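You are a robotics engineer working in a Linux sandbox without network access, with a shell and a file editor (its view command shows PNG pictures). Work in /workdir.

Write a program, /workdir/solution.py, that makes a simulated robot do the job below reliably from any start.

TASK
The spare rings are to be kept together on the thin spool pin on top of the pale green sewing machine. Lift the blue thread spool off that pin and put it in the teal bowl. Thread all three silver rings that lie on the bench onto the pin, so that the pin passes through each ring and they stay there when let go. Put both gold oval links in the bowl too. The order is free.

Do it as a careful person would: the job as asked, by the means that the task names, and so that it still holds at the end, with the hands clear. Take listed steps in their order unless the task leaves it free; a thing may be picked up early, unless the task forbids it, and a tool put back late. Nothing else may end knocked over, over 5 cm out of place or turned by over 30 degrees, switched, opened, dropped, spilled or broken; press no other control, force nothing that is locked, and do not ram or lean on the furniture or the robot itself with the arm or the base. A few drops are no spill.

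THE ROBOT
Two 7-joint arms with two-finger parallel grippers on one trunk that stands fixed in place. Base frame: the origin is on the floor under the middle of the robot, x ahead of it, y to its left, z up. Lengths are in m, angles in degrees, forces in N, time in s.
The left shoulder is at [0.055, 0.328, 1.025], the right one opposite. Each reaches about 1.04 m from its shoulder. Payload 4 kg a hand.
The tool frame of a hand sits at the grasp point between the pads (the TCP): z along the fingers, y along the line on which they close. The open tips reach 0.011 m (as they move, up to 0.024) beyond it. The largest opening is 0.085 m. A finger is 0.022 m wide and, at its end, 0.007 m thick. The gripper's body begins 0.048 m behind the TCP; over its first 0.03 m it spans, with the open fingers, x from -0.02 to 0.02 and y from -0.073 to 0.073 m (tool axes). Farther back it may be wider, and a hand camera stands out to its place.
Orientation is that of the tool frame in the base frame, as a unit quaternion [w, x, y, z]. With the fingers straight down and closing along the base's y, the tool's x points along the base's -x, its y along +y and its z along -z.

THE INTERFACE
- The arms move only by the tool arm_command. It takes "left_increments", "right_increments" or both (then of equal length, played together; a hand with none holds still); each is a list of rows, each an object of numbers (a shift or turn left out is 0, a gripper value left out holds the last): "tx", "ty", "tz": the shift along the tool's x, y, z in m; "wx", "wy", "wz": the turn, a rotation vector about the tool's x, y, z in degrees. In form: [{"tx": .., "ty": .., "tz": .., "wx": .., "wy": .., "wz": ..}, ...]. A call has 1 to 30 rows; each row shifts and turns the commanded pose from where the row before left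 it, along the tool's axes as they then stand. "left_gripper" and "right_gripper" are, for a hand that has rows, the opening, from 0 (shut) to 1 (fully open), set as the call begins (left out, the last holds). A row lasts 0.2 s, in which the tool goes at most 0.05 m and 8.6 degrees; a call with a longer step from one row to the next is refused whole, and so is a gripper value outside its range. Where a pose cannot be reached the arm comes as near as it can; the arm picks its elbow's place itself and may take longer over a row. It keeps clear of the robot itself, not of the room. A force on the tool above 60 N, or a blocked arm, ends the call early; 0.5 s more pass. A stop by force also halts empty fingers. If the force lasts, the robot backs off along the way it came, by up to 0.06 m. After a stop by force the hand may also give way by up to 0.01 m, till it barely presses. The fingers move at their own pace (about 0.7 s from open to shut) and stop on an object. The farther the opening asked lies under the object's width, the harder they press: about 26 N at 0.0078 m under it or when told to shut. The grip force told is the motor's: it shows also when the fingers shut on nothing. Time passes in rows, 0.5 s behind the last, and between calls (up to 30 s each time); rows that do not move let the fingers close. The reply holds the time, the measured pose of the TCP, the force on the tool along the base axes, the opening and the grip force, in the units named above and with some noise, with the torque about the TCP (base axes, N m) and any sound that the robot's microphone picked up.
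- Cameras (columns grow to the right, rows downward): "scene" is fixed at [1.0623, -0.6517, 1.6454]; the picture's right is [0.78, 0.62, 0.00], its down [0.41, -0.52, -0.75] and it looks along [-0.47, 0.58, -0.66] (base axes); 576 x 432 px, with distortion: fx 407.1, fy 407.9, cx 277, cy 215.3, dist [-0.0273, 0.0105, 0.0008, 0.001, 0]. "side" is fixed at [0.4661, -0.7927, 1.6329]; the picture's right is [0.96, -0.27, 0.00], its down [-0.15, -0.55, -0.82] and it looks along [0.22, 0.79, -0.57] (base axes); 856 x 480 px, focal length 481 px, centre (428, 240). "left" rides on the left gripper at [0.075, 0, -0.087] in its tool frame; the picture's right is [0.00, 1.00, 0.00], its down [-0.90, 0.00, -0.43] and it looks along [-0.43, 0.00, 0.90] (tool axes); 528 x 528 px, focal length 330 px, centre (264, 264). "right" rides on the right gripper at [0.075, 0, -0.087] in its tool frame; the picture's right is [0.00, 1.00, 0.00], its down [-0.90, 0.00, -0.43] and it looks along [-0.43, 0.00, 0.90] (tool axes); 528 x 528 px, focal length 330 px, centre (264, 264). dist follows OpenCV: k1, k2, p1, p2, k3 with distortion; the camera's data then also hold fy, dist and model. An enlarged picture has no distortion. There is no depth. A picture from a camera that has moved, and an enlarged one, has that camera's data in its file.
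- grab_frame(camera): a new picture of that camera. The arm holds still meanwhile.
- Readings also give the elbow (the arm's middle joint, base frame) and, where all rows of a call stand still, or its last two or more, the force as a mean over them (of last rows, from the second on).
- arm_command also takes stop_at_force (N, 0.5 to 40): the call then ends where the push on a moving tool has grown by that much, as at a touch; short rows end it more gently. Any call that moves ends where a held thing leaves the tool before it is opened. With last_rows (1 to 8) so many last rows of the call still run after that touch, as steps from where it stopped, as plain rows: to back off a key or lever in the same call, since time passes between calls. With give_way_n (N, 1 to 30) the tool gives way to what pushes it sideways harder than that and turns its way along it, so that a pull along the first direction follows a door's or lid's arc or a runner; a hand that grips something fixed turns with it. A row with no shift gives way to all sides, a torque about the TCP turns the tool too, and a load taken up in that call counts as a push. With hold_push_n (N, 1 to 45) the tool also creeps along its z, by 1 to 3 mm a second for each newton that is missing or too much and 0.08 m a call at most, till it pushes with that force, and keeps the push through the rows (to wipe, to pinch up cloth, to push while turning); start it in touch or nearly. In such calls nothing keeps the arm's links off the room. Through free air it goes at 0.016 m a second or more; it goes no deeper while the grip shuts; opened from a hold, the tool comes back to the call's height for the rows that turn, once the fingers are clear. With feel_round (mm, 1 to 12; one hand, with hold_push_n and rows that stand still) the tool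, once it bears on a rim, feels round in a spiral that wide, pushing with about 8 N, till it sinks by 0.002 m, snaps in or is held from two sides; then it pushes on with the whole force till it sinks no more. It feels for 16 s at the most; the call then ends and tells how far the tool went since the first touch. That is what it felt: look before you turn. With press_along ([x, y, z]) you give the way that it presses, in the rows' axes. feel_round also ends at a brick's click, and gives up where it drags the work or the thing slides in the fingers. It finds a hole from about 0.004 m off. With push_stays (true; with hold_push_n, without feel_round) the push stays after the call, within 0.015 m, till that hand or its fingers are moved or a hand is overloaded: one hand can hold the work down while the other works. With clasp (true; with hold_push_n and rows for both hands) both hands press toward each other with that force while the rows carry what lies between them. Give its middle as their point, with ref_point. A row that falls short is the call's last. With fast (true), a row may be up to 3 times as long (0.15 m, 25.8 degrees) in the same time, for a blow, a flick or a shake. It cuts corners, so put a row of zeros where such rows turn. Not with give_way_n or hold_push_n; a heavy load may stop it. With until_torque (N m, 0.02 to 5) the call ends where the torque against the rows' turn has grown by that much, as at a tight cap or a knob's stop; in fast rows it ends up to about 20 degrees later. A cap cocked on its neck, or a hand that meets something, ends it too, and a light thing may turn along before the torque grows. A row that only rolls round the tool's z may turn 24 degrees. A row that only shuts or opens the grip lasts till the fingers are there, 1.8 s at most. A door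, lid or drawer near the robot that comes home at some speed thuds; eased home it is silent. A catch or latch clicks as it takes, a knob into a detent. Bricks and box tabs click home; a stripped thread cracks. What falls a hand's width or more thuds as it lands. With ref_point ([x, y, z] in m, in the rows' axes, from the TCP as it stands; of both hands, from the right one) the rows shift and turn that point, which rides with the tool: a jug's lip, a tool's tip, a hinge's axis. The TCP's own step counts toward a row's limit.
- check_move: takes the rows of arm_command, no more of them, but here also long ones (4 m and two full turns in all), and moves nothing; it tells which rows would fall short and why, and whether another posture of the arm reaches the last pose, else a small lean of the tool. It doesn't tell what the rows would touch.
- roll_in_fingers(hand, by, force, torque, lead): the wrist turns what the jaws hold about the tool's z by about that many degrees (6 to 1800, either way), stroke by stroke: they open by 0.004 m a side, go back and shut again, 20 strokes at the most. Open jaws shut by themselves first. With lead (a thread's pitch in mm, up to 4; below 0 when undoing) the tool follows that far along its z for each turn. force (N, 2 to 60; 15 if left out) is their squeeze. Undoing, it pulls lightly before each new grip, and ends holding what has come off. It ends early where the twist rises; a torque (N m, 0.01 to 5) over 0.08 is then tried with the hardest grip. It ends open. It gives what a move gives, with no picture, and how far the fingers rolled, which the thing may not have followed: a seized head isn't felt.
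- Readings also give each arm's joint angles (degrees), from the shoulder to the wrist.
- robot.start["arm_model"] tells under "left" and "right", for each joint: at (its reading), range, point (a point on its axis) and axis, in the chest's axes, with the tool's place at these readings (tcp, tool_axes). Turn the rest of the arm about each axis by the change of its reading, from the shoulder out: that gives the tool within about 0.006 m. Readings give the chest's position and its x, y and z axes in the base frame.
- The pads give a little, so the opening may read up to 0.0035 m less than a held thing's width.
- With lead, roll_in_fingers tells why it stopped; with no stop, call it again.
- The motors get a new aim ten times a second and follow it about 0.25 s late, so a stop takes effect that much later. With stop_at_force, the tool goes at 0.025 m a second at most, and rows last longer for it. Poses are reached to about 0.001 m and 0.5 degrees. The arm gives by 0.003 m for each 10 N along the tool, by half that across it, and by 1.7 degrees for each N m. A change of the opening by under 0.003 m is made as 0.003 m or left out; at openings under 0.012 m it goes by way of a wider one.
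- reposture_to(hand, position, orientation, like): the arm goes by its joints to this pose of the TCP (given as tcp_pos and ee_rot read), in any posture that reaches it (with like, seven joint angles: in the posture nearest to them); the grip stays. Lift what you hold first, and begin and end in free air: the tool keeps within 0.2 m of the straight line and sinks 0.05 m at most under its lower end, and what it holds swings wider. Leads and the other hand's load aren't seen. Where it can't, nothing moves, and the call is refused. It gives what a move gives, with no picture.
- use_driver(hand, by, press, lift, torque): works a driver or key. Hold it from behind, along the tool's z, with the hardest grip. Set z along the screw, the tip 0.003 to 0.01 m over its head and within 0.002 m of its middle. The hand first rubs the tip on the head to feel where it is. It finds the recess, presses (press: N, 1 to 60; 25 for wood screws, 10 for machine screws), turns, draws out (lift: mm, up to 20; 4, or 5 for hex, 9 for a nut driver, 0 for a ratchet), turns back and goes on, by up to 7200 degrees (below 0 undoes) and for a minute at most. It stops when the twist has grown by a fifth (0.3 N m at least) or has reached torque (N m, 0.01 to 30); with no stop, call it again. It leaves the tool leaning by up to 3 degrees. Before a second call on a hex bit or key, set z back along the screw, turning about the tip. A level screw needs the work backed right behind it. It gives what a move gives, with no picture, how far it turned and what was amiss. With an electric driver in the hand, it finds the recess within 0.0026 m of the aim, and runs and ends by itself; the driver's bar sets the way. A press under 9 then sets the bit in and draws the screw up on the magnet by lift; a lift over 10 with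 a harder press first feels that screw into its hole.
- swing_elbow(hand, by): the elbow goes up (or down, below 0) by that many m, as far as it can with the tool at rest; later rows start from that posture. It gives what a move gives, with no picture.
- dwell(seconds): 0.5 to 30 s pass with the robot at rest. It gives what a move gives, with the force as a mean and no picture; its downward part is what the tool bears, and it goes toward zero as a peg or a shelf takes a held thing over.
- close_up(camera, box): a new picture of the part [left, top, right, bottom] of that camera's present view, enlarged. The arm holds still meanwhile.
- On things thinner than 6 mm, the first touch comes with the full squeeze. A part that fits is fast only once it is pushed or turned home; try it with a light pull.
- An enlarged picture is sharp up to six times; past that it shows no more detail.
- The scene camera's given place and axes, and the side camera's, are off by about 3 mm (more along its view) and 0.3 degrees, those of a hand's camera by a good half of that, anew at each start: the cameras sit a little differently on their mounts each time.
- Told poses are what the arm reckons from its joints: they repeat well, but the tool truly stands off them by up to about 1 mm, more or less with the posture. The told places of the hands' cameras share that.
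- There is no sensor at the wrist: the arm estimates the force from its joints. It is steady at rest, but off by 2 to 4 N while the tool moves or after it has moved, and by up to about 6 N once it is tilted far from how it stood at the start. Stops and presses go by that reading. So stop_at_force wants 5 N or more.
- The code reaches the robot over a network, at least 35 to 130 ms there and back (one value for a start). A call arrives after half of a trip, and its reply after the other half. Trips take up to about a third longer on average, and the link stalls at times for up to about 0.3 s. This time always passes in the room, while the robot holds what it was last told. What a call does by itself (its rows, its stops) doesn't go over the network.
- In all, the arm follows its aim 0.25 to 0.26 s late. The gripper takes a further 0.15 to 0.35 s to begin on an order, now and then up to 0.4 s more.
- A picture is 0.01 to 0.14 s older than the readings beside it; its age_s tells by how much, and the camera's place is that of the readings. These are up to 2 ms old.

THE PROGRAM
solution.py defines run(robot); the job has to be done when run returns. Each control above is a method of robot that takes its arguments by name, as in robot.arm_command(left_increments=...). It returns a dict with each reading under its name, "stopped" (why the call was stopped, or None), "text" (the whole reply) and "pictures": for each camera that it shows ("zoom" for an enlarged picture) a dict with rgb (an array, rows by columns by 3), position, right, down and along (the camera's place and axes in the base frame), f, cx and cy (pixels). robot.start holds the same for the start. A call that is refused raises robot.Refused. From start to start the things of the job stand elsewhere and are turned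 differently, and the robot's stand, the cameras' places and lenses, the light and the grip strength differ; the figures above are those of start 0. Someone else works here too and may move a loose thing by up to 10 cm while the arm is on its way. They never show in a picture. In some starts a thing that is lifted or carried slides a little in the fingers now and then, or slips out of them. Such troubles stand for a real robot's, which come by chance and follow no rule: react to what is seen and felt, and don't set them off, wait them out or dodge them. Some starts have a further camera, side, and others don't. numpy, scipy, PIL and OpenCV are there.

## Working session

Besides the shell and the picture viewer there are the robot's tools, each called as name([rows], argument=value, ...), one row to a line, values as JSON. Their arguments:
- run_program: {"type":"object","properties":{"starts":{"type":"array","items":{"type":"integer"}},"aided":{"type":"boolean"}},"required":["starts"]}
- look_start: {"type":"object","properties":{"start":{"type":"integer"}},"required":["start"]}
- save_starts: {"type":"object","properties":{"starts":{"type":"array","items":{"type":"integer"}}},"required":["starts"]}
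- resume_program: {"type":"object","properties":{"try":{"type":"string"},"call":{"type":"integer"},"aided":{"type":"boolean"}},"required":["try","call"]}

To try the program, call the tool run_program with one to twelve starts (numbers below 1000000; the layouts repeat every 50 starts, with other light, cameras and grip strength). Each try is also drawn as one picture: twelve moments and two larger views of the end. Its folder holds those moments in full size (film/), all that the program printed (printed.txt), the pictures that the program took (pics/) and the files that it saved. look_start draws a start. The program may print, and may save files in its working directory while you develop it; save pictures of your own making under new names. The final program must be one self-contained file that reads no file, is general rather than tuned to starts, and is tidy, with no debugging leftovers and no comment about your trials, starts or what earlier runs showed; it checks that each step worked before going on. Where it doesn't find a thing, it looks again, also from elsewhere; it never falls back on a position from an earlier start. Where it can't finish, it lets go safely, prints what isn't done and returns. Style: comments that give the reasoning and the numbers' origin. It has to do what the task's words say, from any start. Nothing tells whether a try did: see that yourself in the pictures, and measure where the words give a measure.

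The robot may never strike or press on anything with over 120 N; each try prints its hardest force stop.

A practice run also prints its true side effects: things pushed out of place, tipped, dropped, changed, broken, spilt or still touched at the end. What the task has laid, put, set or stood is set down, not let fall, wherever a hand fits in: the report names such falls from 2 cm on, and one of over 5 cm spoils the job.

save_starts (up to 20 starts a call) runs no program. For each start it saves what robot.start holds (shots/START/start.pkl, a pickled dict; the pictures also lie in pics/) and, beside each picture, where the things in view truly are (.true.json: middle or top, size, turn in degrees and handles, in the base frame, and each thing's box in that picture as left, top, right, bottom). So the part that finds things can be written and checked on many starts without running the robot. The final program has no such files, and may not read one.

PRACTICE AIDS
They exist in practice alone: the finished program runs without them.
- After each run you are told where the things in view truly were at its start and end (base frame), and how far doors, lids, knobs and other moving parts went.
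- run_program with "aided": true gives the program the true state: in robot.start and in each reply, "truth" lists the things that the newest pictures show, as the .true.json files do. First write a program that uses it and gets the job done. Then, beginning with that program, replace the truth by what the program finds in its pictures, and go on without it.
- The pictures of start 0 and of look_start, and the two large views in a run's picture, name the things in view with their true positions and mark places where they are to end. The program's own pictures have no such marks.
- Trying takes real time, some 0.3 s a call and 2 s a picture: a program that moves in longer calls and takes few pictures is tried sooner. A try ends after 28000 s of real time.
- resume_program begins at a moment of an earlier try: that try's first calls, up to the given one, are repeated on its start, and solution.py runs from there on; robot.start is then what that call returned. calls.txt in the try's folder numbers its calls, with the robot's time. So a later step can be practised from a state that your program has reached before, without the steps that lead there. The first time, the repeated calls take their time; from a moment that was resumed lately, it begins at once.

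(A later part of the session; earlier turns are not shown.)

View /workdir/runs/046_start668/film.png

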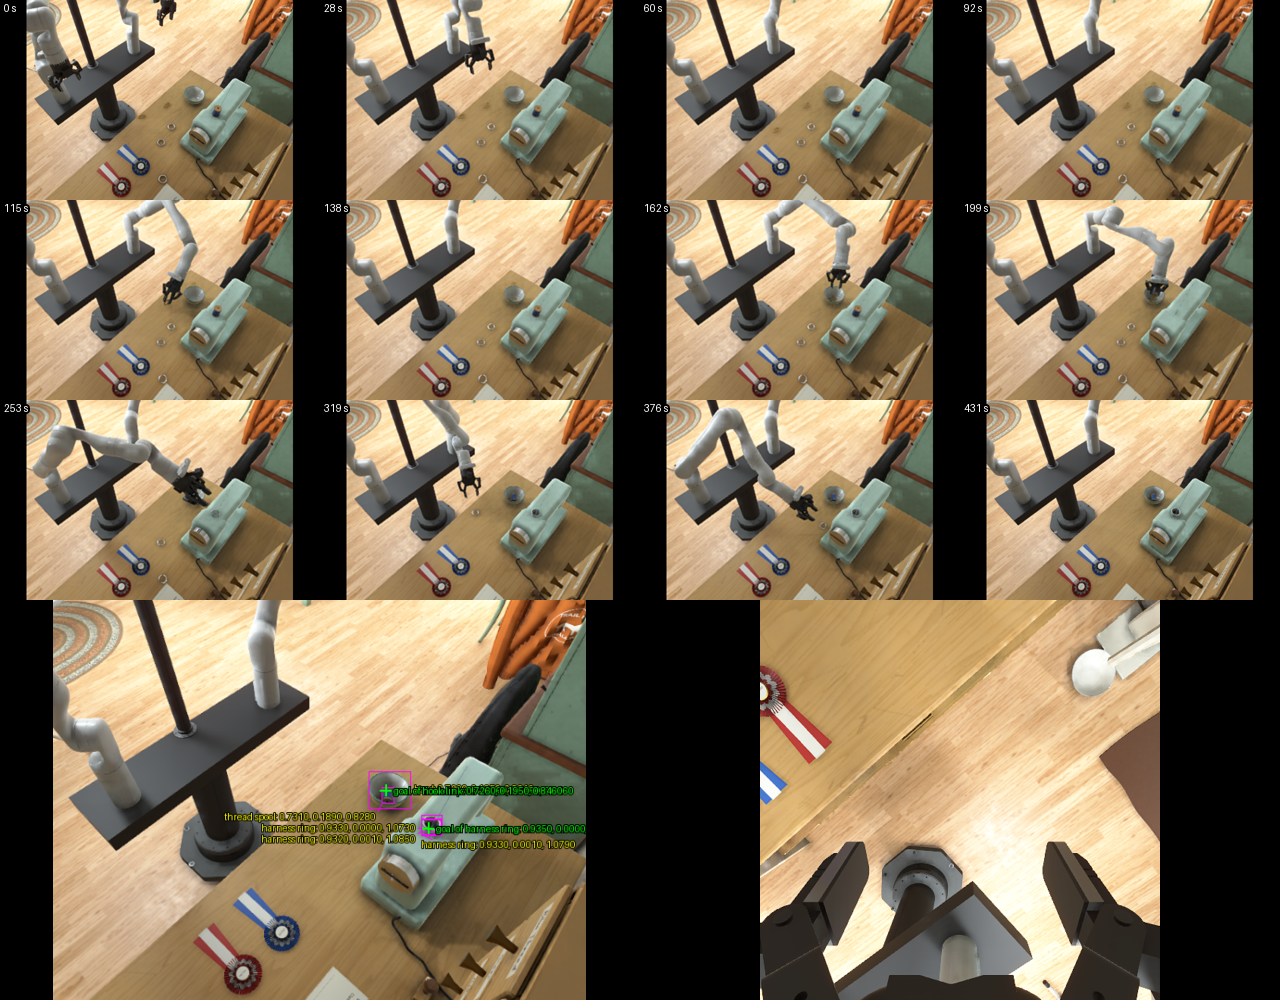

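run_program(starts=[680,681,682,683,684,685,686,687,688,689,690,691])

```text
start 680: the program ran to its end; ended at 243 s after 103 calls; force stops 0; side effects: none; picture: runs/047_start680/film.png
truly, at the start (base frame, m): thread spool middle [0.935, -0.05, 1.092], turned -90.0 degrees; bowl middle [0.735, 0.278, 0.831], turned 57.0 degrees; harness ring middle [0.783, 0.034, 0.803], turned -90.0 degrees; spool pin top [0.935, -0.05, 1.07], turned -90.0 degrees; harness ring middle [0.881, -0.277, 0.803], turned 27.0 degrees; harness ring middle [0.641, -0.138, 0.803], turned 48.0 degrees; hook link middle [0.709, 0.053, 0.802], turned -23.0 degrees; hook link middle [0.621, 0.121, 0.802], turned -1.0 degrees
truly, at the end (base frame, m): thread spool middle [0.74, 0.283, 0.828], turned -48.0 degrees; bowl middle [0.735, 0.278, 0.831], turned 57.0 degrees; harness ring middle [0.932, -0.049, 1.073], turned -97.0 degrees; spool pin top [0.935, -0.05, 1.07], turned -90.0 degrees; harness ring middle [0.932, -0.051, 1.085], turned 37.0 degrees; harness ring middle [0.934, -0.052, 1.079], turned 65.0 degrees; hook link middle [0.732, 0.276, 0.806], turned 40.0 degrees; hook link middle [0.739, 0.275, 0.811], turned 56.0 degrees
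truly, parts that move: sewing machine start button slides from 0 (shut) to 3 (open) mm: -0 at the start, -0 to -0 on the way, -0 at the end; sewing machine hand wheel turns from 0 (shut) to 360 (open) degrees: -0 at the start, -0 to -0 on the way, -0 at the end; ribbon drawer slides from 0 (shut) to 340 (open) mm: 0 at the start, 0 to 0 on the way, 0 at the end; presser foot lifter slides from 0 (shut) to 30 (open) mm: 0.3 at the start, 0.3 to 0.3 on the way, 0.3 at the end; bells drawer slides from 0 (shut) to 120 (open) mm: 0 at the start, 0 to 0 on the way, 0 at the end
Done: spool and links in the bowl, rings on the pin.

start 681: the program ran to its end; ended at 266 s after 124 calls; force stops 0; side effects: none; picture: runs/047_start681/film.png
truly, at the start (base frame, m): thread spool middle [0.935, -0.1, 1.092], turned -90.0 degrees; bowl middle [0.69, 0.088, 0.831], turned 110.0 degrees; harness ring middle [0.763, -0.204, 0.803], turned 61.0 degrees; spool pin top [0.935, -0.1, 1.07], turned -90.0 degrees; harness ring middle [0.81, -0.067, 0.803], turned -176.0 degrees; harness ring middle [0.854, -0.254, 0.803], turned -158.0 degrees; hook link middle [0.687, -0.107, 0.802], turned 162.0 degrees; hook link middle [0.657, -0.038, 0.802], turned 6.0 degrees
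truly, at the end (base frame, m): thread spool middle [0.696, 0.097, 0.828], turned -34.0 degrees; bowl middle [0.69, 0.088, 0.831], turned 110.0 degrees; harness ring middle [0.934, -0.101, 1.079], turned 64.0 degrees; spool pin top [0.935, -0.1, 1.07], turned -90.0 degrees; harness ring middle [0.931, -0.1, 1.073], turned -170.0 degrees; harness ring middle [0.933, -0.099, 1.085], turned 137.0 degrees; hook link middle [0.685, 0.085, 0.811], turned 98.0 degrees; hook link middle [0.69, 0.091, 0.806], turned -79.0 degrees
truly, parts that move: sewing machine start button slides from 0 (shut) to 3 (open) mm: -0 at the start, -0 to -0 on the way, -0 at the end; sewing machine hand wheel turns from 0 (shut) to 360 (open) degrees: -0 at the start, -0 to -0 on the way, -0 at the end; ribbon drawer slides from 0 (shut) to 340 (open) mm: 0 at the start, 0 to 0 on the way, 0 at the end; presser foot lifter slides from 0 (shut) to 30 (open) mm: 0.3 at the start, 0.3 to 0.3 on the way, 0.3 at the end; bells drawer slides from 0 (shut) to 120 (open) mm: 0 at the start, 0 to 0 on the way, 0 at the end
ring: it slipped out of the fingers
ring: it slipped out of the fingers
Done: spool and links in the bowl, rings on the pin.

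start 682: the program ran to its end; ended at 250 s after 107 calls; force stops 0; side effects: none; picture: runs/047_start682/film.png
truly, at the start (base frame, m): thread spool middle [0.885, -0.05, 1.092], turned -90.0 degrees; bowl middle [0.562, 0.251, 0.831], turned 94.0 degrees; harness ring middle [0.771, -0.22, 0.803], turned -99.0 degrees; spool pin top [0.885, -0.05, 1.07], turned -90.0 degrees; harness ring middle [0.694, -0.015, 0.803], turned -16.0 degrees; harness ring middle [0.842, -0.226, 0.803], turned -74.0 degrees; hook link middle [0.548, 0.095, 0.802], turned 72.0 degrees; hook link middle [0.593, -0.11, 0.802], turned -166.0 degrees
truly, at the end (base frame, m): thread spool middle [0.565, 0.256, 0.828], turned -14.0 degrees; bowl middle [0.562, 0.251, 0.831], turned 94.0 degrees; harness ring middle [0.885, -0.048, 1.079], turned -88.0 degrees; spool pin top [0.885, -0.05, 1.07], turned -90.0 degrees; harness ring middle [0.883, -0.049, 1.073], turned -24.0 degrees; harness ring middle [0.886, -0.05, 1.085], turned -62.0 degrees; hook link middle [0.563, 0.255, 0.806], turned 94.0 degrees; hook link middle [0.559, 0.252, 0.811], turned -83.0 degrees
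truly, parts that move: sewing machine start button slides from 0 (shut) to 3 (open) mm: -0 at the start, -0 to -0 on the way, -0 at the end; ribbon drawer slides from 0 (shut) to 340 (open) mm: 0 at the start, 0 to 0 on the way, 0 at the end; presser foot lifter slides from 0 (shut) to 30 (open) mm: 0.3 at the start, 0.3 to 0.3 on the way, 0.3 at the end; sewing machine hand wheel turns from 0 (shut) to 360 (open) degrees: -0 at the start, -0 to -0 on the way, -0 at the end; bells drawer slides from 0 (shut) to 120 (open) mm: 0 at the start, 0 to 0 on the way, 0 at the end
Done: spool and links in the bowl, rings on the pin.

start 683: the program ran to its end; ended at 295 s after 123 calls; force stops 0; side effects: none; picture: runs/047_start683/film.png
truly, at the start (base frame, m): thread spool middle [0.885, -0.05, 1.092], turned -90.0 degrees; bowl middle [0.604, 0.304, 0.831], turned -90.0 degrees; harness ring middle [0.837, -0.241, 0.803], turned -146.0 degrees; spool pin top [0.885, -0.05, 1.07], turned -90.0 degrees; harness ring middle [0.739, -0.04, 0.803], turned -8.0 degrees; harness ring middle [0.547, 0.013, 0.803], turned -9.0 degrees; hook link middle [0.634, -0.103, 0.802], turned -21.0 degrees; hook link middle [0.56, 0.139, 0.802], turned 41.0 degrees
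truly, at the end (base frame, m): thread spool middle [0.603, 0.307, 0.828], turned -20.0 degrees; bowl middle [0.604, 0.304, 0.831], turned -90.0 degrees; harness ring middle [0.883, -0.055, 1.073], turned -139.0 degrees; spool pin top [0.885, -0.05, 1.07], turned -90.0 degrees; harness ring middle [0.884, -0.052, 1.085], turned 38.0 degrees; harness ring middle [0.884, -0.053, 1.079], turned -50.0 degrees; hook link middle [0.604, 0.304, 0.806], turned 74.0 degrees; hook link middle [0.604, 0.303, 0.811], turned 72.0 degrees
truly, parts that move: sewing machine start button slides from 0 (shut) to 3 (open) mm: -0 at the start, -0 to -0 on the way, -0 at the end; ribbon drawer slides from 0 (shut) to 340 (open) mm: 0 at the start, 0 to 0 on the way, 0 at the end; presser foot lifter slides from 0 (shut) to 30 (open) mm: 0.3 at the start, 0.3 to 0.3 on the way, 0.3 at the end; sewing machine hand wheel turns from 0 (shut) to 360 (open) degrees: -0 at the start, -0 to -0 on the way, -0 at the end; bells drawer slides from 0 (shut) to 120 (open) mm: 0 at the start, 0 to 0 on the way, 0 at the end
ring: the jaws shut to 29 mm and do not have it
Done: spool and links in the bowl, rings on the pin.

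start 684: the program ran to its end; ended at 314 s after 150 calls; force stops 0; side effects: none; picture: runs/047_start684/film.png
truly, at the start (base frame, m): thread spool middle [0.885, -0.05, 1.092], turned -90.0 degrees; bowl middle [0.574, 0.211, 0.831], turned 90.0 degrees; harness ring middle [0.738, 0.003, 0.803], turned -172.0 degrees; spool pin top [0.885, -0.05, 1.07], turned -90.0 degrees; harness ring middle [0.701, -0.264, 0.803], turned 92.0 degrees; harness ring middle [0.565, -0.166, 0.803], turned -12.0 degrees; hook link middle [0.573, -0.002, 0.802], turned 172.0 degrees; hook link middle [0.722, -0.061, 0.802], turned -41.0 degrees
truly, at the end (base frame, m): thread spool middle [0.572, 0.217, 0.828], turned 2.0 degrees; bowl middle [0.574, 0.211, 0.831], turned 90.0 degrees; harness ring middle [0.884, -0.05, 1.079], turned 147.0 degrees; spool pin top [0.885, -0.05, 1.07], turned -90.0 degrees; harness ring middle [0.884, -0.051, 1.085], turned 40.0 degrees; harness ring middle [0.884, -0.048, 1.073], turned 29.0 degrees; hook link middle [0.574, 0.21, 0.806], turned -89.0 degrees; hook link middle [0.573, 0.211, 0.811], turned 92.0 degrees
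truly, parts that move: sewing machine start button slides from 0 (shut) to 3 (open) mm: -0 at the start, -0 to -0 on the way, -0 at the end; ribbon drawer slides from 0 (shut) to 340 (open) mm: 0 at the start, 0 to 0 on the way, 0 at the end; presser foot lifter slides from 0 (shut) to 30 (open) mm: 0.3 at the start, 0.3 to 0.3 on the way, 0.3 at the end; sewing machine hand wheel turns from 0 (shut) to 360 (open) degrees: -0 at the start, -0 to -0 on the way, -0 at the end; bells drawer slides from 0 (shut) to 120 (open) mm: 0 at the start, 0 to 0 on the way, 0 at the end
link: it slipped out of the fingers
spool: it slipped out of the fingers
ring: it is not where it was seen
ring: it slipped out of the fingers
ring: it slipped out of the fingers
Done: spool and links in the bowl, rings on the pin.

start 685: the program ran to its end; ended at 335 s after 129 calls; force stops 0; side effects: none; picture: runs/047_start685/film.png
truly, at the start (base frame, m): thread spool middle [0.885, -0.05, 1.092], turned -90.0 degrees; bowl middle [0.571, 0.189, 0.831], turned 146.0 degrees; harness ring middle [0.589, -0.1, 0.803], turned -134.0 degrees; spool pin top [0.885, -0.05, 1.07], turned -90.0 degrees; harness ring middle [0.756, -0.21, 0.803], turned 99.0 degrees; harness ring middle [0.563, -0.23, 0.803], turned 72.0 degrees; hook link middle [0.577, 0.022, 0.802], turned 11.0 degrees; hook link middle [0.708, -0.113, 0.802], turned 66.0 degrees
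truly, at the end (base frame, m): thread spool middle [0.567, 0.19, 0.828], turned 25.0 degrees; bowl middle [0.571, 0.189, 0.831], turned 146.0 degrees; harness ring middle [0.883, -0.05, 1.079], turned -126.0 degrees; spool pin top [0.885, -0.05, 1.07], turned -90.0 degrees; harness ring middle [0.884, -0.049, 1.085], turned 109.0 degrees; harness ring middle [0.886, -0.05, 1.073], turned 121.0 degrees; hook link middle [0.573, 0.187, 0.806], turned 105.0 degrees; hook link middle [0.572, 0.186, 0.811], turned 106.0 degrees
truly, parts that move: sewing machine start button slides from 0 (shut) to 3 (open) mm: -0 at the start, -0 to -0 on the way, -0 at the end; sewing machine hand wheel turns from 0 (shut) to 360 (open) degrees: -0 at the start, -0 to -0 on the way, -0 at the end; ribbon drawer slides from 0 (shut) to 340 (open) mm: 0 at the start, 0 to 0 on the way, 0 at the end; presser foot lifter slides from 0 (shut) to 30 (open) mm: 0.3 at the start, 0.3 to 0.3 on the way, 0.3 at the end
ring: it is not where it was seen
ring: it slipped out of the fingers
Done: spool and links in the bowl, rings on the pin.

start 686: the program ran to its end; ended at 325 s after 117 calls; force stops 0; side effects: none; picture: runs/047_start686/film.png
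truly, at the start (base frame, m): thread spool middle [0.885, -0.05, 1.092], turned -90.0 degrees; bowl middle [0.58, 0.3, 0.831], turned 102.0 degrees; harness ring middle [0.566, 0.073, 0.803], turned 136.0 degrees; spool pin top [0.885, -0.05, 1.07], turned -90.0 degrees; harness ring middle [0.533, -0.271, 0.803], turned -126.0 degrees; harness ring middle [0.64, 0.024, 0.803], turned 104.0 degrees; hook link middle [0.736, -0.038, 0.802], turned 144.0 degrees; hook link middle [0.526, -0.069, 0.802], turned 57.0 degrees
truly, at the end (base frame, m): thread spool middle [0.567, 0.304, 0.824], turned -15.0 degrees; bowl middle [0.58, 0.3, 0.831], turned 103.0 degrees; harness ring middle [0.881, -0.053, 1.079], turned 117.0 degrees; spool pin top [0.885, -0.05, 1.07], turned -90.0 degrees; harness ring middle [0.884, -0.054, 1.085], turned -63.0 degrees; harness ring middle [0.883, -0.054, 1.073], turned 91.0 degrees; hook link middle [0.579, 0.295, 0.806], turned -109.0 degrees; hook link middle [0.59, 0.304, 0.809], turned 93.0 degrees
truly, parts that move: sewing machine start button slides from 0 (shut) to 3 (open) mm: -0 at the start, -0 to -0 on the way, -0 at the end; ribbon drawer slides from 0 (shut) to 340 (open) mm: 0 at the start, 0 to 0 on the way, 0 at the end; presser foot lifter slides from 0 (shut) to 30 (open) mm: 0.3 at the start, 0.3 to 0.3 on the way, 0.3 at the end; sewing machine hand wheel turns from 0 (shut) to 360 (open) degrees: -0 at the start, -0 to -0 on the way, -0 at the end; bells drawer slides from 0 (shut) to 120 (open) mm: 0 at the start, 0 to 0 on the way, 0 at the end
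Done: spool and links in the bowl, rings on the pin.

start 687: the program ran to its end; ended at 335 s after 137 calls; force stops 0; side effects: none; picture: runs/047_start687/film.png
truly, at the start (base frame, m): thread spool middle [0.885, -0.1, 1.092], turned -90.0 degrees; bowl middle [0.696, 0.063, 0.831], turned -56.0 degrees; harness ring middle [0.636, -0.159, 0.803], turned -89.0 degrees; spool pin top [0.885, -0.1, 1.07], turned -90.0 degrees; harness ring middle [0.558, -0.261, 0.803], turned 137.0 degrees; harness ring middle [0.55, -0.012, 0.803], turned -109.0 degrees; hook link middle [0.784, -0.25, 0.802], turned 88.0 degrees; hook link middle [0.706, -0.065, 0.802], turned -146.0 degrees
truly, at the end (base frame, m): thread spool middle [0.706, 0.058, 0.827], turned -126.0 degrees; bowl middle [0.696, 0.063, 0.831], turned -56.0 degrees; harness ring middle [0.884, -0.103, 1.079], turned -68.0 degrees; spool pin top [0.885, -0.1, 1.07], turned -90.0 degrees; harness ring middle [0.884, -0.102, 1.073], turned 104.0 degrees; harness ring middle [0.882, -0.101, 1.085], turned -108.0 degrees; hook link middle [0.693, 0.06, 0.806], turned 61.0 degrees; hook link middle [0.702, 0.059, 0.81], turned -122.0 degrees
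truly, parts that move: sewing machine start button slides from 0 (shut) to 3 (open) mm: -0 at the start, -0 to -0 on the way, -0 at the end; sewing machine hand wheel turns from 0 (shut) to 360 (open) degrees: -0 at the start, -0 to -0 on the way, -0 at the end; ribbon drawer slides from 0 (shut) to 340 (open) mm: 0 at the start, 0 to 0 on the way, 0 at the end; presser foot lifter slides from 0 (shut) to 30 (open) mm: 0.3 at the start, 0.3 to 0.3 on the way, 0.3 at the end; bells drawer slides from 0 (shut) to 120 (open) mm: 0 at the start, 0 to 0 on the way, 0 at the end
link: it is not where it was seen
link: it lies otherwise than was thought
Done: spool and links in the bowl, rings on the pin.

start 688: the program ran to its end; ended at 402 s after 169 calls; force stops 0; side effects: harness ring on the floor; picture: runs/047_start688/film.png
truly, at the start (base frame, m): thread spool middle [0.935, 0.0, 1.092], turned -90.0 degrees; bowl middle [0.729, 0.299, 0.831], turned -170.0 degrees; harness ring middle [0.591, -0.071, 0.803], turned 104.0 degrees; spool pin top [0.935, 0.0, 1.07], turned -90.0 degrees; harness ring middle [0.858, -0.185, 0.803], turned -159.0 degrees; harness ring middle [0.702, -0.14, 0.803], turned 106.0 degrees; hook link middle [0.732, 0.05, 0.802], turned -45.0 degrees; hook link middle [0.655, 0.126, 0.802], turned -25.0 degrees
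truly, at the end (base frame, m): thread spool middle [0.737, 0.301, 0.828], turned -49.0 degrees; bowl middle [0.729, 0.299, 0.831], turned -170.0 degrees; harness ring middle [0.935, 0.0, 1.073], turned 119.0 degrees; spool pin top [0.935, 0.0, 1.07], turned -90.0 degrees; harness ring middle [0.376, -0.023, 0.003], turned 140.0 degrees; harness ring middle [0.933, -0.002, 1.079], turned 110.0 degrees; hook link middle [0.728, 0.298, 0.806], turned 58.0 degrees; hook link middle [0.725, 0.297, 0.811], turned 55.0 degrees
truly, parts that move: sewing machine hand wheel turns from 0 (shut) to 360 (open) degrees: -0 at the start, -0 to -0 on the way, -0 at the end; ribbon drawer slides from 0 (shut) to 340 (open) mm: 0 at the start, 0 to 0 on the way, 0 at the end; presser foot lifter slides from 0 (shut) to 30 (open) mm: 0.3 at the start, 0.3 to 0.3 on the way, 0.3 at the end; sewing machine start button slides from 0 (shut) to 3 (open) mm: -0 at the start, -0 to -0 on the way, -0 at the end; bells drawer slides from 0 (shut) to 120 (open) mm: 0 at the start, 0 to 0 on the way, 0 at the end; felt drawer slides from 0 (shut) to 340 (open) mm: 0 at the start, 0 to 0 on the way, 0 at the end; hutch lamp switch turns from 0 (shut) to 50 (open) degrees: 50 at the start, 50 to 50 on the way, 50 at the end; button press ram slides from 0 (shut) to 45 (open) mm: -0 at the start, -0 to -0 on the way, -0 at the end
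ring: it slipped out of the fingers
Not done: 1 ring(s) not on the pin

start 689: the program ran to its end; ended at 306 s after 122 calls; force stops 0; side effects: none; picture: runs/047_start689/film.png
truly, at the start (base frame, m): thread spool middle [0.885, -0.05, 1.092], turned -90.0 degrees; bowl middle [0.674, 0.277, 0.831], turned 122.0 degrees; harness ring middle [0.742, -0.124, 0.803], turned 165.0 degrees; spool pin top [0.885, -0.05, 1.07], turned -90.0 degrees; harness ring middle [0.565, -0.038, 0.803], turned 151.0 degrees; harness ring middle [0.673, -0.211, 0.803], turned -67.0 degrees; hook link middle [0.541, -0.102, 0.802], turned 157.0 degrees; hook link middle [0.725, 0.057, 0.802], turned 57.0 degrees
truly, at the end (base frame, m): thread spool middle [0.672, 0.276, 0.828], turned -45.0 degrees; bowl middle [0.674, 0.277, 0.831], turned 122.0 degrees; harness ring middle [0.883, -0.052, 1.079], turned 165.0 degrees; spool pin top [0.885, -0.05, 1.07], turned -90.0 degrees; harness ring middle [0.883, -0.049, 1.085], turned 123.0 degrees; harness ring middle [0.883, -0.05, 1.073], turned -49.0 degrees; hook link middle [0.672, 0.277, 0.806], turned -124.0 degrees; hook link middle [0.678, 0.283, 0.811], turned 55.0 degrees
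truly, parts that move: sewing machine start button slides from 0 (shut) to 3 (open) mm: -0 at the start, -0 to -0 on the way, -0 at the end; ribbon drawer slides from 0 (shut) to 340 (open) mm: 0 at the start, 0 to 0 on the way, 0 at the end; presser foot lifter slides from 0 (shut) to 30 (open) mm: 0.3 at the start, 0.3 to 0.3 on the way, 0.3 at the end; sewing machine hand wheel turns from 0 (shut) to 360 (open) degrees: -0 at the start, -0 to -0 on the way, -0 at the end; bells drawer slides from 0 (shut) to 120 (open) mm: 0 at the start, 0 to 0 on the way, 0 at the end
ring: it slipped out of the fingers
Done: spool and links in the bowl, rings on the pin.

start 690: the program ran to its end; ended at 337 s after 134 calls; force stops 0; side effects: none; picture: runs/047_start690/film.png
truly, at the start (base frame, m): thread spool middle [0.935, -0.05, 1.092], turned -90.0 degrees; bowl middle [0.737, 0.255, 0.831], turned -174.0 degrees; harness ring middle [0.62, -0.005, 0.803], turned -98.0 degrees; spool pin top [0.935, -0.05, 1.07], turned -90.0 degrees; harness ring middle [0.585, -0.112, 0.803], turned -90.0 degrees; harness ring middle [0.791, -0.086, 0.803], turned 96.0 degrees; hook link middle [0.78, 0.042, 0.802], turned 20.0 degrees; hook link middle [0.781, 0.134, 0.802], turned -139.0 degrees
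truly, at the end (base frame, m): thread spool middle [0.747, 0.26, 0.828], turned -49.0 degrees; bowl middle [0.737, 0.255, 0.831], turned -174.0 degrees; harness ring middle [0.931, -0.05, 1.079], turned -99.0 degrees; spool pin top [0.935, -0.05, 1.07], turned -90.0 degrees; harness ring middle [0.933, -0.047, 1.085], turned 177.0 degrees; harness ring middle [0.931, -0.05, 1.073], turned 95.0 degrees; hook link middle [0.737, 0.254, 0.811], turned 38.0 degrees; hook link middle [0.734, 0.252, 0.806], turned -139.0 degrees
truly, parts that move: sewing machine start button slides from 0 (shut) to 3 (open) mm: -0 at the start, -0 to -0 on the way, -0 at the end; sewing machine hand wheel turns from 0 (shut) to 360 (open) degrees: -0 at the start, -0 to -0 on the way, -0 at the end; ribbon drawer slides from 0 (shut) to 340 (open) mm: 0 at the start, 0 to 0 on the way, 0 at the end; presser foot lifter slides from 0 (shut) to 30 (open) mm: 0.3 at the start, 0.3 to 0.3 on the way, 0.3 at the end; bells drawer slides from 0 (shut) to 120 (open) mm: 0 at the start, 0 to 0 on the way, 0 at the end
ring: it slipped out of the fingers
ring: it slipped out of the fingers
Done: spool and links in the bowl, rings on the pin.

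start 691: the program ran to its end; ended at 289 s after 113 calls; force stops 0; side effects: none; picture: runs/047_start691/film.png
truly, at the start (base frame, m): thread spool middle [0.885, 0.0, 1.092], turned -90.0 degrees; bowl middle [0.552, 0.351, 0.831], turned 82.0 degrees; harness ring middle [0.661, 0.032, 0.803], turned 147.0 degrees; spool pin top [0.885, 0.0, 1.07], turned -90.0 degrees; harness ring middle [0.552, -0.019, 0.803], turned -119.0 degrees; harness ring middle [0.663, -0.183, 0.803], turned 144.0 degrees; hook link middle [0.766, -0.123, 0.802], turned -99.0 degrees; hook link middle [0.531, 0.17, 0.802], turned -8.0 degrees
truly, at the end (base frame, m): thread spool middle [0.553, 0.356, 0.828], turned -12.0 degrees; bowl middle [0.552, 0.351, 0.831], turned 82.0 degrees; harness ring middle [0.884, 0.0, 1.073], turned 138.0 degrees; spool pin top [0.885, 0.0, 1.07], turned -90.0 degrees; harness ring middle [0.886, 0.001, 1.079], turned -86.0 degrees; harness ring middle [0.882, 0.003, 1.085], turned 167.0 degrees; hook link middle [0.552, 0.354, 0.806], turned -113.0 degrees; hook link middle [0.554, 0.347, 0.811], turned 81.0 degrees
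truly, parts that move: sewing machine hand wheel turns from 0 (shut) to 360 (open) degrees: -0 at the start, -0 to -0 on the way, -0 at the end; ribbon drawer slides from 0 (shut) to 340 (open) mm: 0 at the start, 0 to 0 on the way, 0 at the end; presser foot lifter slides from 0 (shut) to 30 (open) mm: 0.3 at the start, 0.3 to 0.3 on the way, 0.3 at the end; sewing machine start button slides from 0 (shut) to 3 (open) mm: -0 at the start, -0 to -0 on the way, -0 at the end; bells drawer slides from 0 (shut) to 120 (open) mm: 0 at the start, 0 to 0 on the way, 0 at the end
Done: spool and links in the bowl, rings on the pin.
```

```bash
cd /workdir/runs/047_start688; ls; ls pics | tr '\n' ' ' | cut -c1-1500; echo; grep -n -i "left the tool\|thud\|stopped" calls.txt | cut -c1-400; head -c 1200 calls.txt
```

```text
calls.txt
film
film.png
pics
printed.txt
solution.py
000_left.json 000_left.png 000_right.json 000_right.png 000_scene.json 000_scene.png 000_side.json 000_side.png 009_left.json 009_left.png 011_left.json 011_left.png 013_left.json 013_left.png 018_left.json 018_left.png 020_left.json 020_left.png 027_left.json 027_left.png 033_left.json 033_left.png 039_left.json 039_left.png 041_left.json 041_left.png 048_left.json 048_left.png 054_left.json 054_left.png 057_left.json 057_left.png 059_left.json 059_left.png 066_left.json 066_left.png 072_left.json 072_left.png 077_left.json 077_left.png 080_left.json 080_left.png 089_left.json 089_left.png 093_right.json 093_right.png 095_right.json 095_right.png 105_right.json 105_right.png 107_right.json 107_right.png 109_right.json 109_right.png 118_right.json 118_right.png 120_right.json 120_right.png 122_right.json 122_right.png 124_right.json 124_right.png 127_right.json 127_right.png 130_left.json 130_left.png 133_left.json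 133_left.png 135_left.json 135_left.png 137_left.json 137_left.png 141_right.json 141_right.png 144_left.json 144_left.png 146_left.json 146_left.png 149_left.json 149_left.png 151_left.json 151_left.png 154_right.json 154_right.png 157_right.json 157_right.png 159_right.json 159_right.png 161_right.json 161_right.png 163_right.json 163_right.png 167_left.json 167_left.png 170_right.json 170_right.png 172_right.json 172_right.png 177_left.json 177_left.png 179_left.json 179_left.png 183_right.json 183_right.png 186_left.json 186_left.png 188_left.json 188_left.png 

1 2.5 s arm_command
2 11.0 s reposture_to
3 12.2 s arm_command
4 20.5 s reposture_to
5 26.2 s arm_command
6 26.3 s grab_frame
7 28.4 s arm_command
8 28.5 s grab_frame
9 31.0 s arm_command
10 31.1 s grab_frame
11 36.7 s arm_command
12 42.6 s arm_command
13 42.7 s grab_frame
14 44.6 s arm_command
15 44.7 s grab_frame
16 46.5 s arm_command
17 47.9 s arm_command
18 49.2 s arm_command
19 55.1 s arm_command
20 55.2 s grab_frame
21 58.3 s arm_command
22 59.9 s arm_command
23 60.9 s arm_command
24 62.7 s arm_command
25 62.8 s grab_frame
26 66.3 s arm_command
27 70.2 s reposture_to
28 77.5 s arm_command
29 77.6 s grab_frame
30 79.5 s arm_command
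31 79.6 s grab_frame
32 81.4 s arm_command
33 83.3 s arm_command
34 84.5 s arm_command
35 89.3 s arm_command
36 89.4 s grab_frame
37 92.7 s arm_command
38 94.2 s arm_command
39 95.5 s arm_command
40 97.2 s arm_command
41 97.4 s grab_frame
42 107.1 s arm_command
43 107.2 s grab_frame
44 108.9 s arm_command
45 109.0 s grab_frame
46 112.4 s arm_command
47 113.8 s arm_command
48 116.2 s arm_command
49 124.7 s arm_command
50 124.8 s grab_frame
51 128.3 s arm_command
52 131.1 s arm_command
53 132.4 s arm_command
54 134.2 s arm_command
55 134.3 s grab_fram
```

View /workdir/runs/047_start688/film.png

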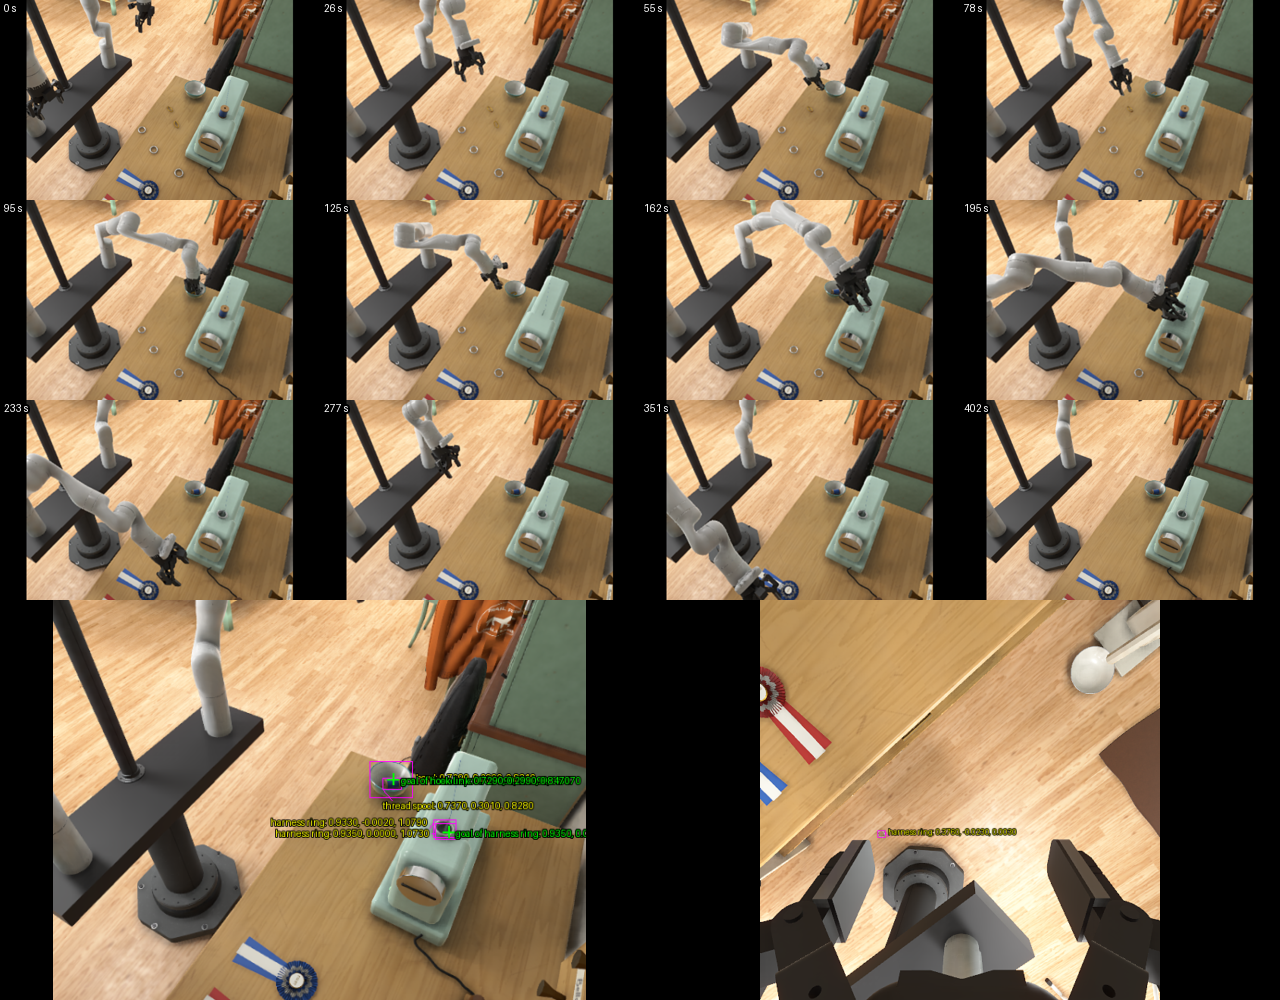

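```bash
cd /workdir/runs/047_start688; sed -n 76,112p calls.txt; cat printed.txt; cat /workdir/dev/x_log.py; cat /workdir/dev/mkd.sh; ls /workdir/runs/045_start660; cat /workdir/runs/045_start660/solution.py | head -30
```

```text
76 184.9 s arm_command
77 186.1 s arm_command
78 191.2 s arm_command
79 193.7 s arm_command
80 195.1 s arm_command
81 197.1 s arm_command
82 197.2 s grab_frame
83 200.7 s arm_command
84 200.8 s grab_frame
85 202.7 s arm_command
86 202.8 s grab_frame
87 205.2 s arm_command
88 206.8 s arm_command
89 208.0 s arm_command
90 213.0 s arm_command
91 214.6 s dwell
92 218.4 s arm_command
93 218.5 s grab_frame
94 220.7 s arm_command
95 220.8 s grab_frame
96 224.9 s arm_command
97 225.0 s grab_frame
98 228.5 s arm_command
99 228.6 s grab_frame
100 232.6 s arm_command
101 232.7 s grab_frame
102 237.0 s arm_command
103 241.8 s arm_command
104 241.9 s grab_frame
105 244.9 s arm_command
106 245.0 s grab_frame
107 249.4 s arm_command
108 249.5 s grab_frame
109 252.3 s arm_command
110 252.4 s grab_frame
111 256.5 s arm_command
112 260.1 s arm_command
ring: it slipped out of the fingers
Not done: 1 ring(s) not on the pin


# ---- development only: log to a file
import json, traceback, time as _time
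np.set_printoptions(precision=4, suppress=True, linewidth=190)
_L = open('log.txt', 'w')
_S = dict(truth=None, n=0, t=0, pics=[])
def LOG(*a): print('[%5.1f #%d]' % (_S['t'], _S['n']), *a, file=_L, flush=True)
class Proxy:
    def __init__(s, r): s.r, s.start, s.Refused = r, r.start, r.Refused
    def __getattr__(s, name):
        def call(**k):
            out = getattr(s.r, name)(**k); _S['n'] += 1; _S['t'] = out.get('time', _S['t'])
            if name == 'grab_frame':
                _S['truth'] = out.get('truth')
                p = out['pictures'][k['camera']]
                _S['pics'].append(dict(tag=traceback.extract_stack()[-3].name, camera=k['camera'], zoom=False, position=list(map(float, p['position'])), truth=out.get('truth') or [], aim=None, gap=None))
                json.dump(_S['pics'], open('shots.json', 'w'), default=str)
            if out.get('stopped'): LOG('   stopped:', out['stopped'][:90])
            if 'thud' in out.get('text', ''): LOG('   THUD')
            return out
        return call
_NAMES = {'ring': 'harness ring', 'link': 'hook link', 'spool': 'thread spool'}
def _err(t):
    T = [np.array(x['centre']) for x in (_S['truth'] or []) if x['name'] == _NAMES.get(t.kind) and 'centre' in x]
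    return '' if not T else 'err %s' % (min((t.centre - c for c in T), key=np.linalg.norm) * 1000).round(1)
def _th(t): return 'None' if not t else '%s %s %s %.2f' % (t.kind, t.centre.round(3), 'up' if t.upright else 'yaw %.0f' % bearing(t.axis), t.score)
def _st(arm): return '%s %s gap %.4f F %s q %s' % (arm.hand, arm.measured().round(3), arm.read('finger_gap'), arm.read('ft_force'), np.round(arm.read('joint angles')).astype(int))
def _wrap(owner, name, after=None, before=None):
    f = owner[name] if isinstance(owner, dict) else getattr(owner, name)
    def g(*a, **k):
        if before: LOG(name, before(*a, **k))
        try: r = f(*a, **k)
        except Setback as e:
            if not getattr(e, 'logged', 0): e.logged = 1; LOG('!!', name, type(e).__name__, e, getattr(e, 'place', ''))
            raise
        if after: LOG(' ' + name, after(r, *a, **k))
        return r
    owner.__setitem__(name, g) if isinstance(owner, dict) else setattr(owner, name, g)
_G = globals()
_gr = lambda g, *a: 'None' if g is None else '%s %s open %.3f cost %.1f %s' % (g.arm.hand, g.pose.round(3), g.opening, g.cost, '' if g.draw is None else g.draw.round(3))
_wrap(_G, 'find_machine', lambda r, *a: (r[0] and (r[0].pin, round(r[0].yaw, 1)), round(r[1], 2)))
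_wrap(_G, 'choose_grasp', _gr); _wrap(_G, 'choose_drag', _gr)
_wrap(Scout, 'picture', lambda r, s, arm: _st(arm))
_wrap(_G, 'camera_place', lambda r, *a: ((1000 * r[0]).round(1), round(float(r[1]), 2)))
_wrap(Scout, 'see_bowl', lambda r, s, v: (r, s.site.bowl))
_wrap(Scout, 'take_in', lambda r, s, *a: ' | '.join(_th(t) for t in s.site.things if t.kind != 'rosette'))
_wrap(Scout, 'sight', lambda r, *a: _th(r) + ' ' + (_err(r) if r else ''))
_wrap(Scout, 'in_bowl', lambda r, *a: ' | '.join(_th(t) + ' ' + _err(t) for t in r))
_wrap(Arm, 'feel', lambda r, arm, *a, **k: '%.4f %s' % (r, _st(arm)))
_wrap(Arm, 'set_gap', lambda r, arm, g: '%.4f -> %.4f' % (g, r))
_wrap(Arm, 'take_posture', lambda r, arm: _st(arm), lambda arm: _st(arm))
_wrap(Arm, 'route', lambda r, arm, site, *a: [list(site.local(p[:3]).round(2).tolist()) for p in r])
_wrap(Arm, 'move')
_wrap(Job, 'put_away', lambda r, j, t: j.site.done, lambda j, t: _th(t))
_wrap(Job, 'search', lambda r, j, *a: j.site.done, lambda j, k, l: (k, l and (l.place, l.silent)))
_wrap(Job, 'inspect', lambda r, j: j.site.done, lambda j: '')
_wrap(Job, 'fell_in_bowl', lambda r, j, *a: r)
for _n in ('correct', 'lift', 'free_hands', 'reach_bowl', 'into_bowl', 'onto_pin', 'drag'): _wrap(Job, _n)
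_run = run
def run(robot):
    _run(Proxy(robot))
#!/bin/bash
/workdir/dev/mk.sh p1_geom.py p2_arm.py p3_plan.py p4_see.py p5_scout.py p6_job.py "$@"
calls.txt
film
film.png
pics
printed.txt
solution.py
def run(robot):
    print("\n".join(l for l in robot.start["text"].split("\n") if any(k in l for k in ("tcp", "rot", "gap", "heard", "stopped"))))
    for _ in range(3):
        r = robot.grab_frame(camera="scene")
        print([(t["name"], t.get("centre")) for t in r.get("truth", []) if "link" in t["name"]], [l for l in robot.dwell(seconds=0.5)["text"].split("\n") if "heard" in l])
```

```bash
cd /workdir; cat > solution.py <<'E'
def run(robot):
    print("\n".join(l for l in robot.start["text"].split("\n") if any(k in l for k in ("right_tcp", "right_ee", "right_finger", "heard", "stopped", "time", "right_ft"))))
    for _ in range(4):
        r = robot.grab_frame(camera="side")
        print(r["time"], [(t["name"], t.get("centre")) for t in r.get("truth", []) if "ring" in t["name"]], [l for l in r["text"].split("\n") if "heard" in l])
E
```

```text
(no output)
```

resume_program(try="047_start688", call=90, aided=true)

```text
start 688: the program crashed; ended at 213 s after 1 calls; force stops 0; side effects: harness ring on the floor; picture: runs/048_start688/film.png
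truly, at the start (base frame, m): thread spool middle [0.935, 0.0, 1.092], turned -90.0 degrees; bowl middle [0.729, 0.299, 0.831], turned -170.0 degrees; harness ring middle [0.591, -0.071, 0.803], turned 104.0 degrees; spool pin top [0.935, 0.0, 1.07], turned -90.0 degrees; harness ring middle [0.858, -0.185, 0.803], turned -159.0 degrees; harness ring middle [0.702, -0.14, 0.803], turned 106.0 degrees; hook link middle [0.732, 0.05, 0.802], turned -45.0 degrees; hook link middle [0.655, 0.126, 0.802], turned -25.0 degrees
truly, at the end (base frame, m): thread spool middle [0.737, 0.301, 0.828], turned -49.0 degrees; bowl middle [0.729, 0.299, 0.831], turned -170.0 degrees; harness ring middle [0.935, 0.0, 1.073], turned 119.0 degrees; spool pin top [0.935, 0.0, 1.07], turned -90.0 degrees; harness ring middle [0.507, -0.128, 0.761], turned 55.0 degrees; harness ring middle [0.933, -0.002, 1.079], turned 110.0 degrees; hook link middle [0.725, 0.297, 0.811], turned 55.0 degrees; sewing machine hand wheel middle [0.935, -0.109, 1.02], turned to -0.0 degrees (shut 0.0, open 360.0); sewing machine start button middle [0.872, -0.025, 0.9], slid to -0.0 (shut 0.0, open 0.003); sewing machine middle [0.935, 0.1, 0.955], turned -90.0 degrees; presser foot lifter middle [0.942, 0.261, 0.922], slid to 0.0003 (shut 0.0, open 0.03); sewing machine cord middle [1.133, -0.169, 0.841]; entry stamp middle [1.115, -0.2, 0.84], turned -90.0 degrees; bells drawer middle [1.193, -0.319, 1.256], slid to 0.0 (shut 0.0, open 0.12)
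truly, parts that move: sewing machine hand wheel turns from 0 (shut) to 360 (open) degrees: -0 at the start, -0 to -0 on the way, -0 at the end; ribbon drawer slides from 0 (shut) to 340 (open) mm: 0 at the start, 0 to 0 on the way, 0 at the end; presser foot lifter slides from 0 (shut) to 30 (open) mm: 0.3 at the start, 0.3 to 0.3 on the way, 0.3 at the end; bells drawer slides from 0 (shut) to 120 (open) mm: 0 at the start, 0 to 0 on the way, 0 at the end; sewing machine start button slides from 0 (shut) to 3 (open) mm: -0 at the start, -0 to -0 on the way, -0 at the end
time: 213.0
right_tcp_pos: [0.8804, -0.02, 1.1367]
right_ee_rot: [-0.09, 0.852, 0.156, 0.493]
right_ft_force: [-1.0, 4.7, 0.5]
right_ft_torque: [-0.48, -0.11, -0.76]
right_finger_gap: 0.0293
heard: thud
stopped in row 20 (right hand): the held thing left the tool; the commanded pose is now the measured one
Traceback (most recent call last):
  File "solution.py", line 5, in run
    print(r["time"], [(t["name"], t.get("centre")) for t in r.get("truth", []) if "ring" in t["name"]], [l for l in r["text"].split("\n") if "heard" in l])
          ~^^^^^^^^
KeyError: 'time'
```

```bash
cd /workdir; cp dev/final_v2.py solution.py; md5sum solution.py
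```

```text
05e11e0c1d5d3f8314f5f082906b1e5e  solution.py
```

```bash
cd /workdir; cat dev/x_drop.py; echo -----; cat dev/mont.py; echo ----; cd runs/047_start683; sed -n 56,125p calls.txt | awk '{printf "%s:%s:%s  ", $1,$2,substr($4,1,4)}'; echo; ls pics | grep png | tr '\n' ' '; grep -l "x_drop\|DROP\|drop test" /workdir/runs/*/solution.py | head
```

```text
FRONT = [(u, -0.04, 1.081) for u in (-0.04, -0.14, -0.05, -0.11, -0.06, -0.10, -0.07, -0.09, -0.08)]
WHEEL = [(0, v, 1.081) for v in (-0.08, -0.15, -0.09, -0.14, -0.10, -0.13, -0.11, -0.12)] + [(0, -0.03, 1.12), (-0.012, -0.03, 1.12)]
def run(robot):
    job = Job(robot); job.scout.find_site(); site = job.site
    job.clear_away('spool')
    places = list(FRONT if site.pin[1] < -0.03 else WHEEL) * 2
    def rings():
        T = [t for c in ('scene',) for t in robot.grab_frame(camera=c)['truth'] if t['name'] == 'harness ring']
        return [np.array(t['centre']) for t in T]
    def drop(arm, ring, pose):
        p = places.pop(0); over = threading_poses(site, arm, ring, pose)[0]
        goal = pose_for(site.base(p), over[3], over[4], arm.load[:, :3].mean(0))
        arm.travel(site, shifted(goal, 0.02 * UP), goal)
        arm.set_gap(0.055); robot.dwell(seconds=3)
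        arm.move(shifted(backed(arm.aim, 0.05), 0.05 * UP))
        new = [c for c in rings() if all(np.linalg.norm(c - t.centre) > 0.015 for t in site.things if t.kind == 'ring')]
        print((np.array(p) * 1000).astype(int), '->', [(site.local(c) * 1000).astype(int).tolist() for c in new])
        if not new: raise Lost('x', site.base(p))
        for c in new:
            f = site.floor_under(c + 0.01 * UP)
            if f > 0 and abs(c[2] - f) < 0.012: site.note(Thing('ring', np.array([*c[:2], f + RING_WIRE]), UP, 0.9))
            else: gone.append(c)
        raise Setback('')
    job.onto_pin = drop; gone = []
    for _ in range(40):
        R = [t for t in site.things if t.kind == 'ring' and t.score > SURE and len(site.tried(t)) < 3]
        if not places or not R: break
        site.tries = [x for x in site.tries if any(np.linalg.norm(x[0] - t.centre) < 0.02 for t in R)]
        try:
            job.free_hands(); job.put_away(max(R, key=lambda t: t.centre[2]))
        except Setback as e:
            if str(e): print('  ', e)
            if isinstance(e, Lost):
                for view in job.scout.tour(e.place, 0.1, 3): job.scout.take_in(view, FLOORS, {'ring'})
-----
import sys
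from PIL import Image, ImageDraw
out,cols=sys.argv[1],int(sys.argv[2]); fs=sys.argv[3:]
sc=1
if fs[0].startswith('s='): sc=float(fs[0][2:]); fs=fs[1:]
ims=[Image.open(f).convert('RGB') for f in fs]
ims=[i.resize((int(i.width*sc),int(i.height*sc)),Image.LANCZOS) for i in ims] if sc!=1 else ims
w=max(i.width for i in ims);h=max(i.height for i in ims)
W=Image.new('RGB',(w*cols,h*((len(ims)+cols-1)//cols)))
D=ImageDraw.Draw(W)
for i,im in enumerate(ims):
    W.paste(im,(w*(i%cols),h*(i//cols))); D.text((w*(i%cols)+3,h*(i//cols)+3),fs[i][-38:],fill='red')
W.save(out)
----
56:149.7:arm_  57:151.1:arm_  58:154.3:arm_  59:160.5:arm_  60:164.9:arm_  61:165.1:grab  62:168.8:arm_  63:171.7:arm_  64:173.1:arm_  65:174.9:arm_  66:175.1:grab  67:178.3:arm_  68:181.5:repo  69:187.0:arm_  70:187.1:grab  71:189.7:arm_  72:189.9:grab  73:191.7:arm_  74:193.1:arm_  75:194.9:arm_  76:197.0:arm_  77:201.9:arm_  78:202.0:grab  79:205.6:arm_  80:205.8:grab  81:208.5:arm_  82:208.6:grab  83:210.4:arm_  84:211.7:arm_  85:213.7:arm_  86:219.8:arm_  87:222.6:arm_  88:224.8:arm_  89:226.8:arm_  90:227.0:grab  91:230.8:arm_  92:230.9:grab  93:232.8:arm_  94:233.0:grab  95:234.8:arm_  96:236.2:arm_  97:237.6:arm_  98:244.0:arm_  99:246.4:arm_  100:247.7:arm_  101:249.7:arm_  102:249.9:grab  103:253.3:arm_  104:253.5:grab  105:255.4:arm_  106:255.5:grab  107:257.3:arm_  108:258.8:arm_  109:260.0:arm_  110:266.1:arm_  111:269.1:arm_  112:271.1:arm_  113:273.1:arm_  114:273.3:grab  115:277.8:arm_  116:277.9:grab  117:280.1:arm_  118:280.2:grab  119:283.1:arm_  120:283.2:grab  121:289.4:arm_  122:289.6:grab  123:294.5:arm_  
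000_left.png 000_right.png 000_scene.png 000_side.png 009_left.png 013_right.png 015_right.png 016_scene.png 017_side.png 020_right.png 025_right.png 027_right.png 032_left.png 034_left.png 041_left.png 047_left.png 052_left.png 054_left.png 060_left.png 066_left.png 071_left.png 073_left.png 081_left.png 087_left.png 092_right.png 094_right.png 101_right.png 103_right.png 106_right.png 115_right.png 117_right.png 120_right.png 129_right.png 131_right.png 133_right.png 142_right.png 145_right.png 147_right.png 149_right.png 151_right.png 
```

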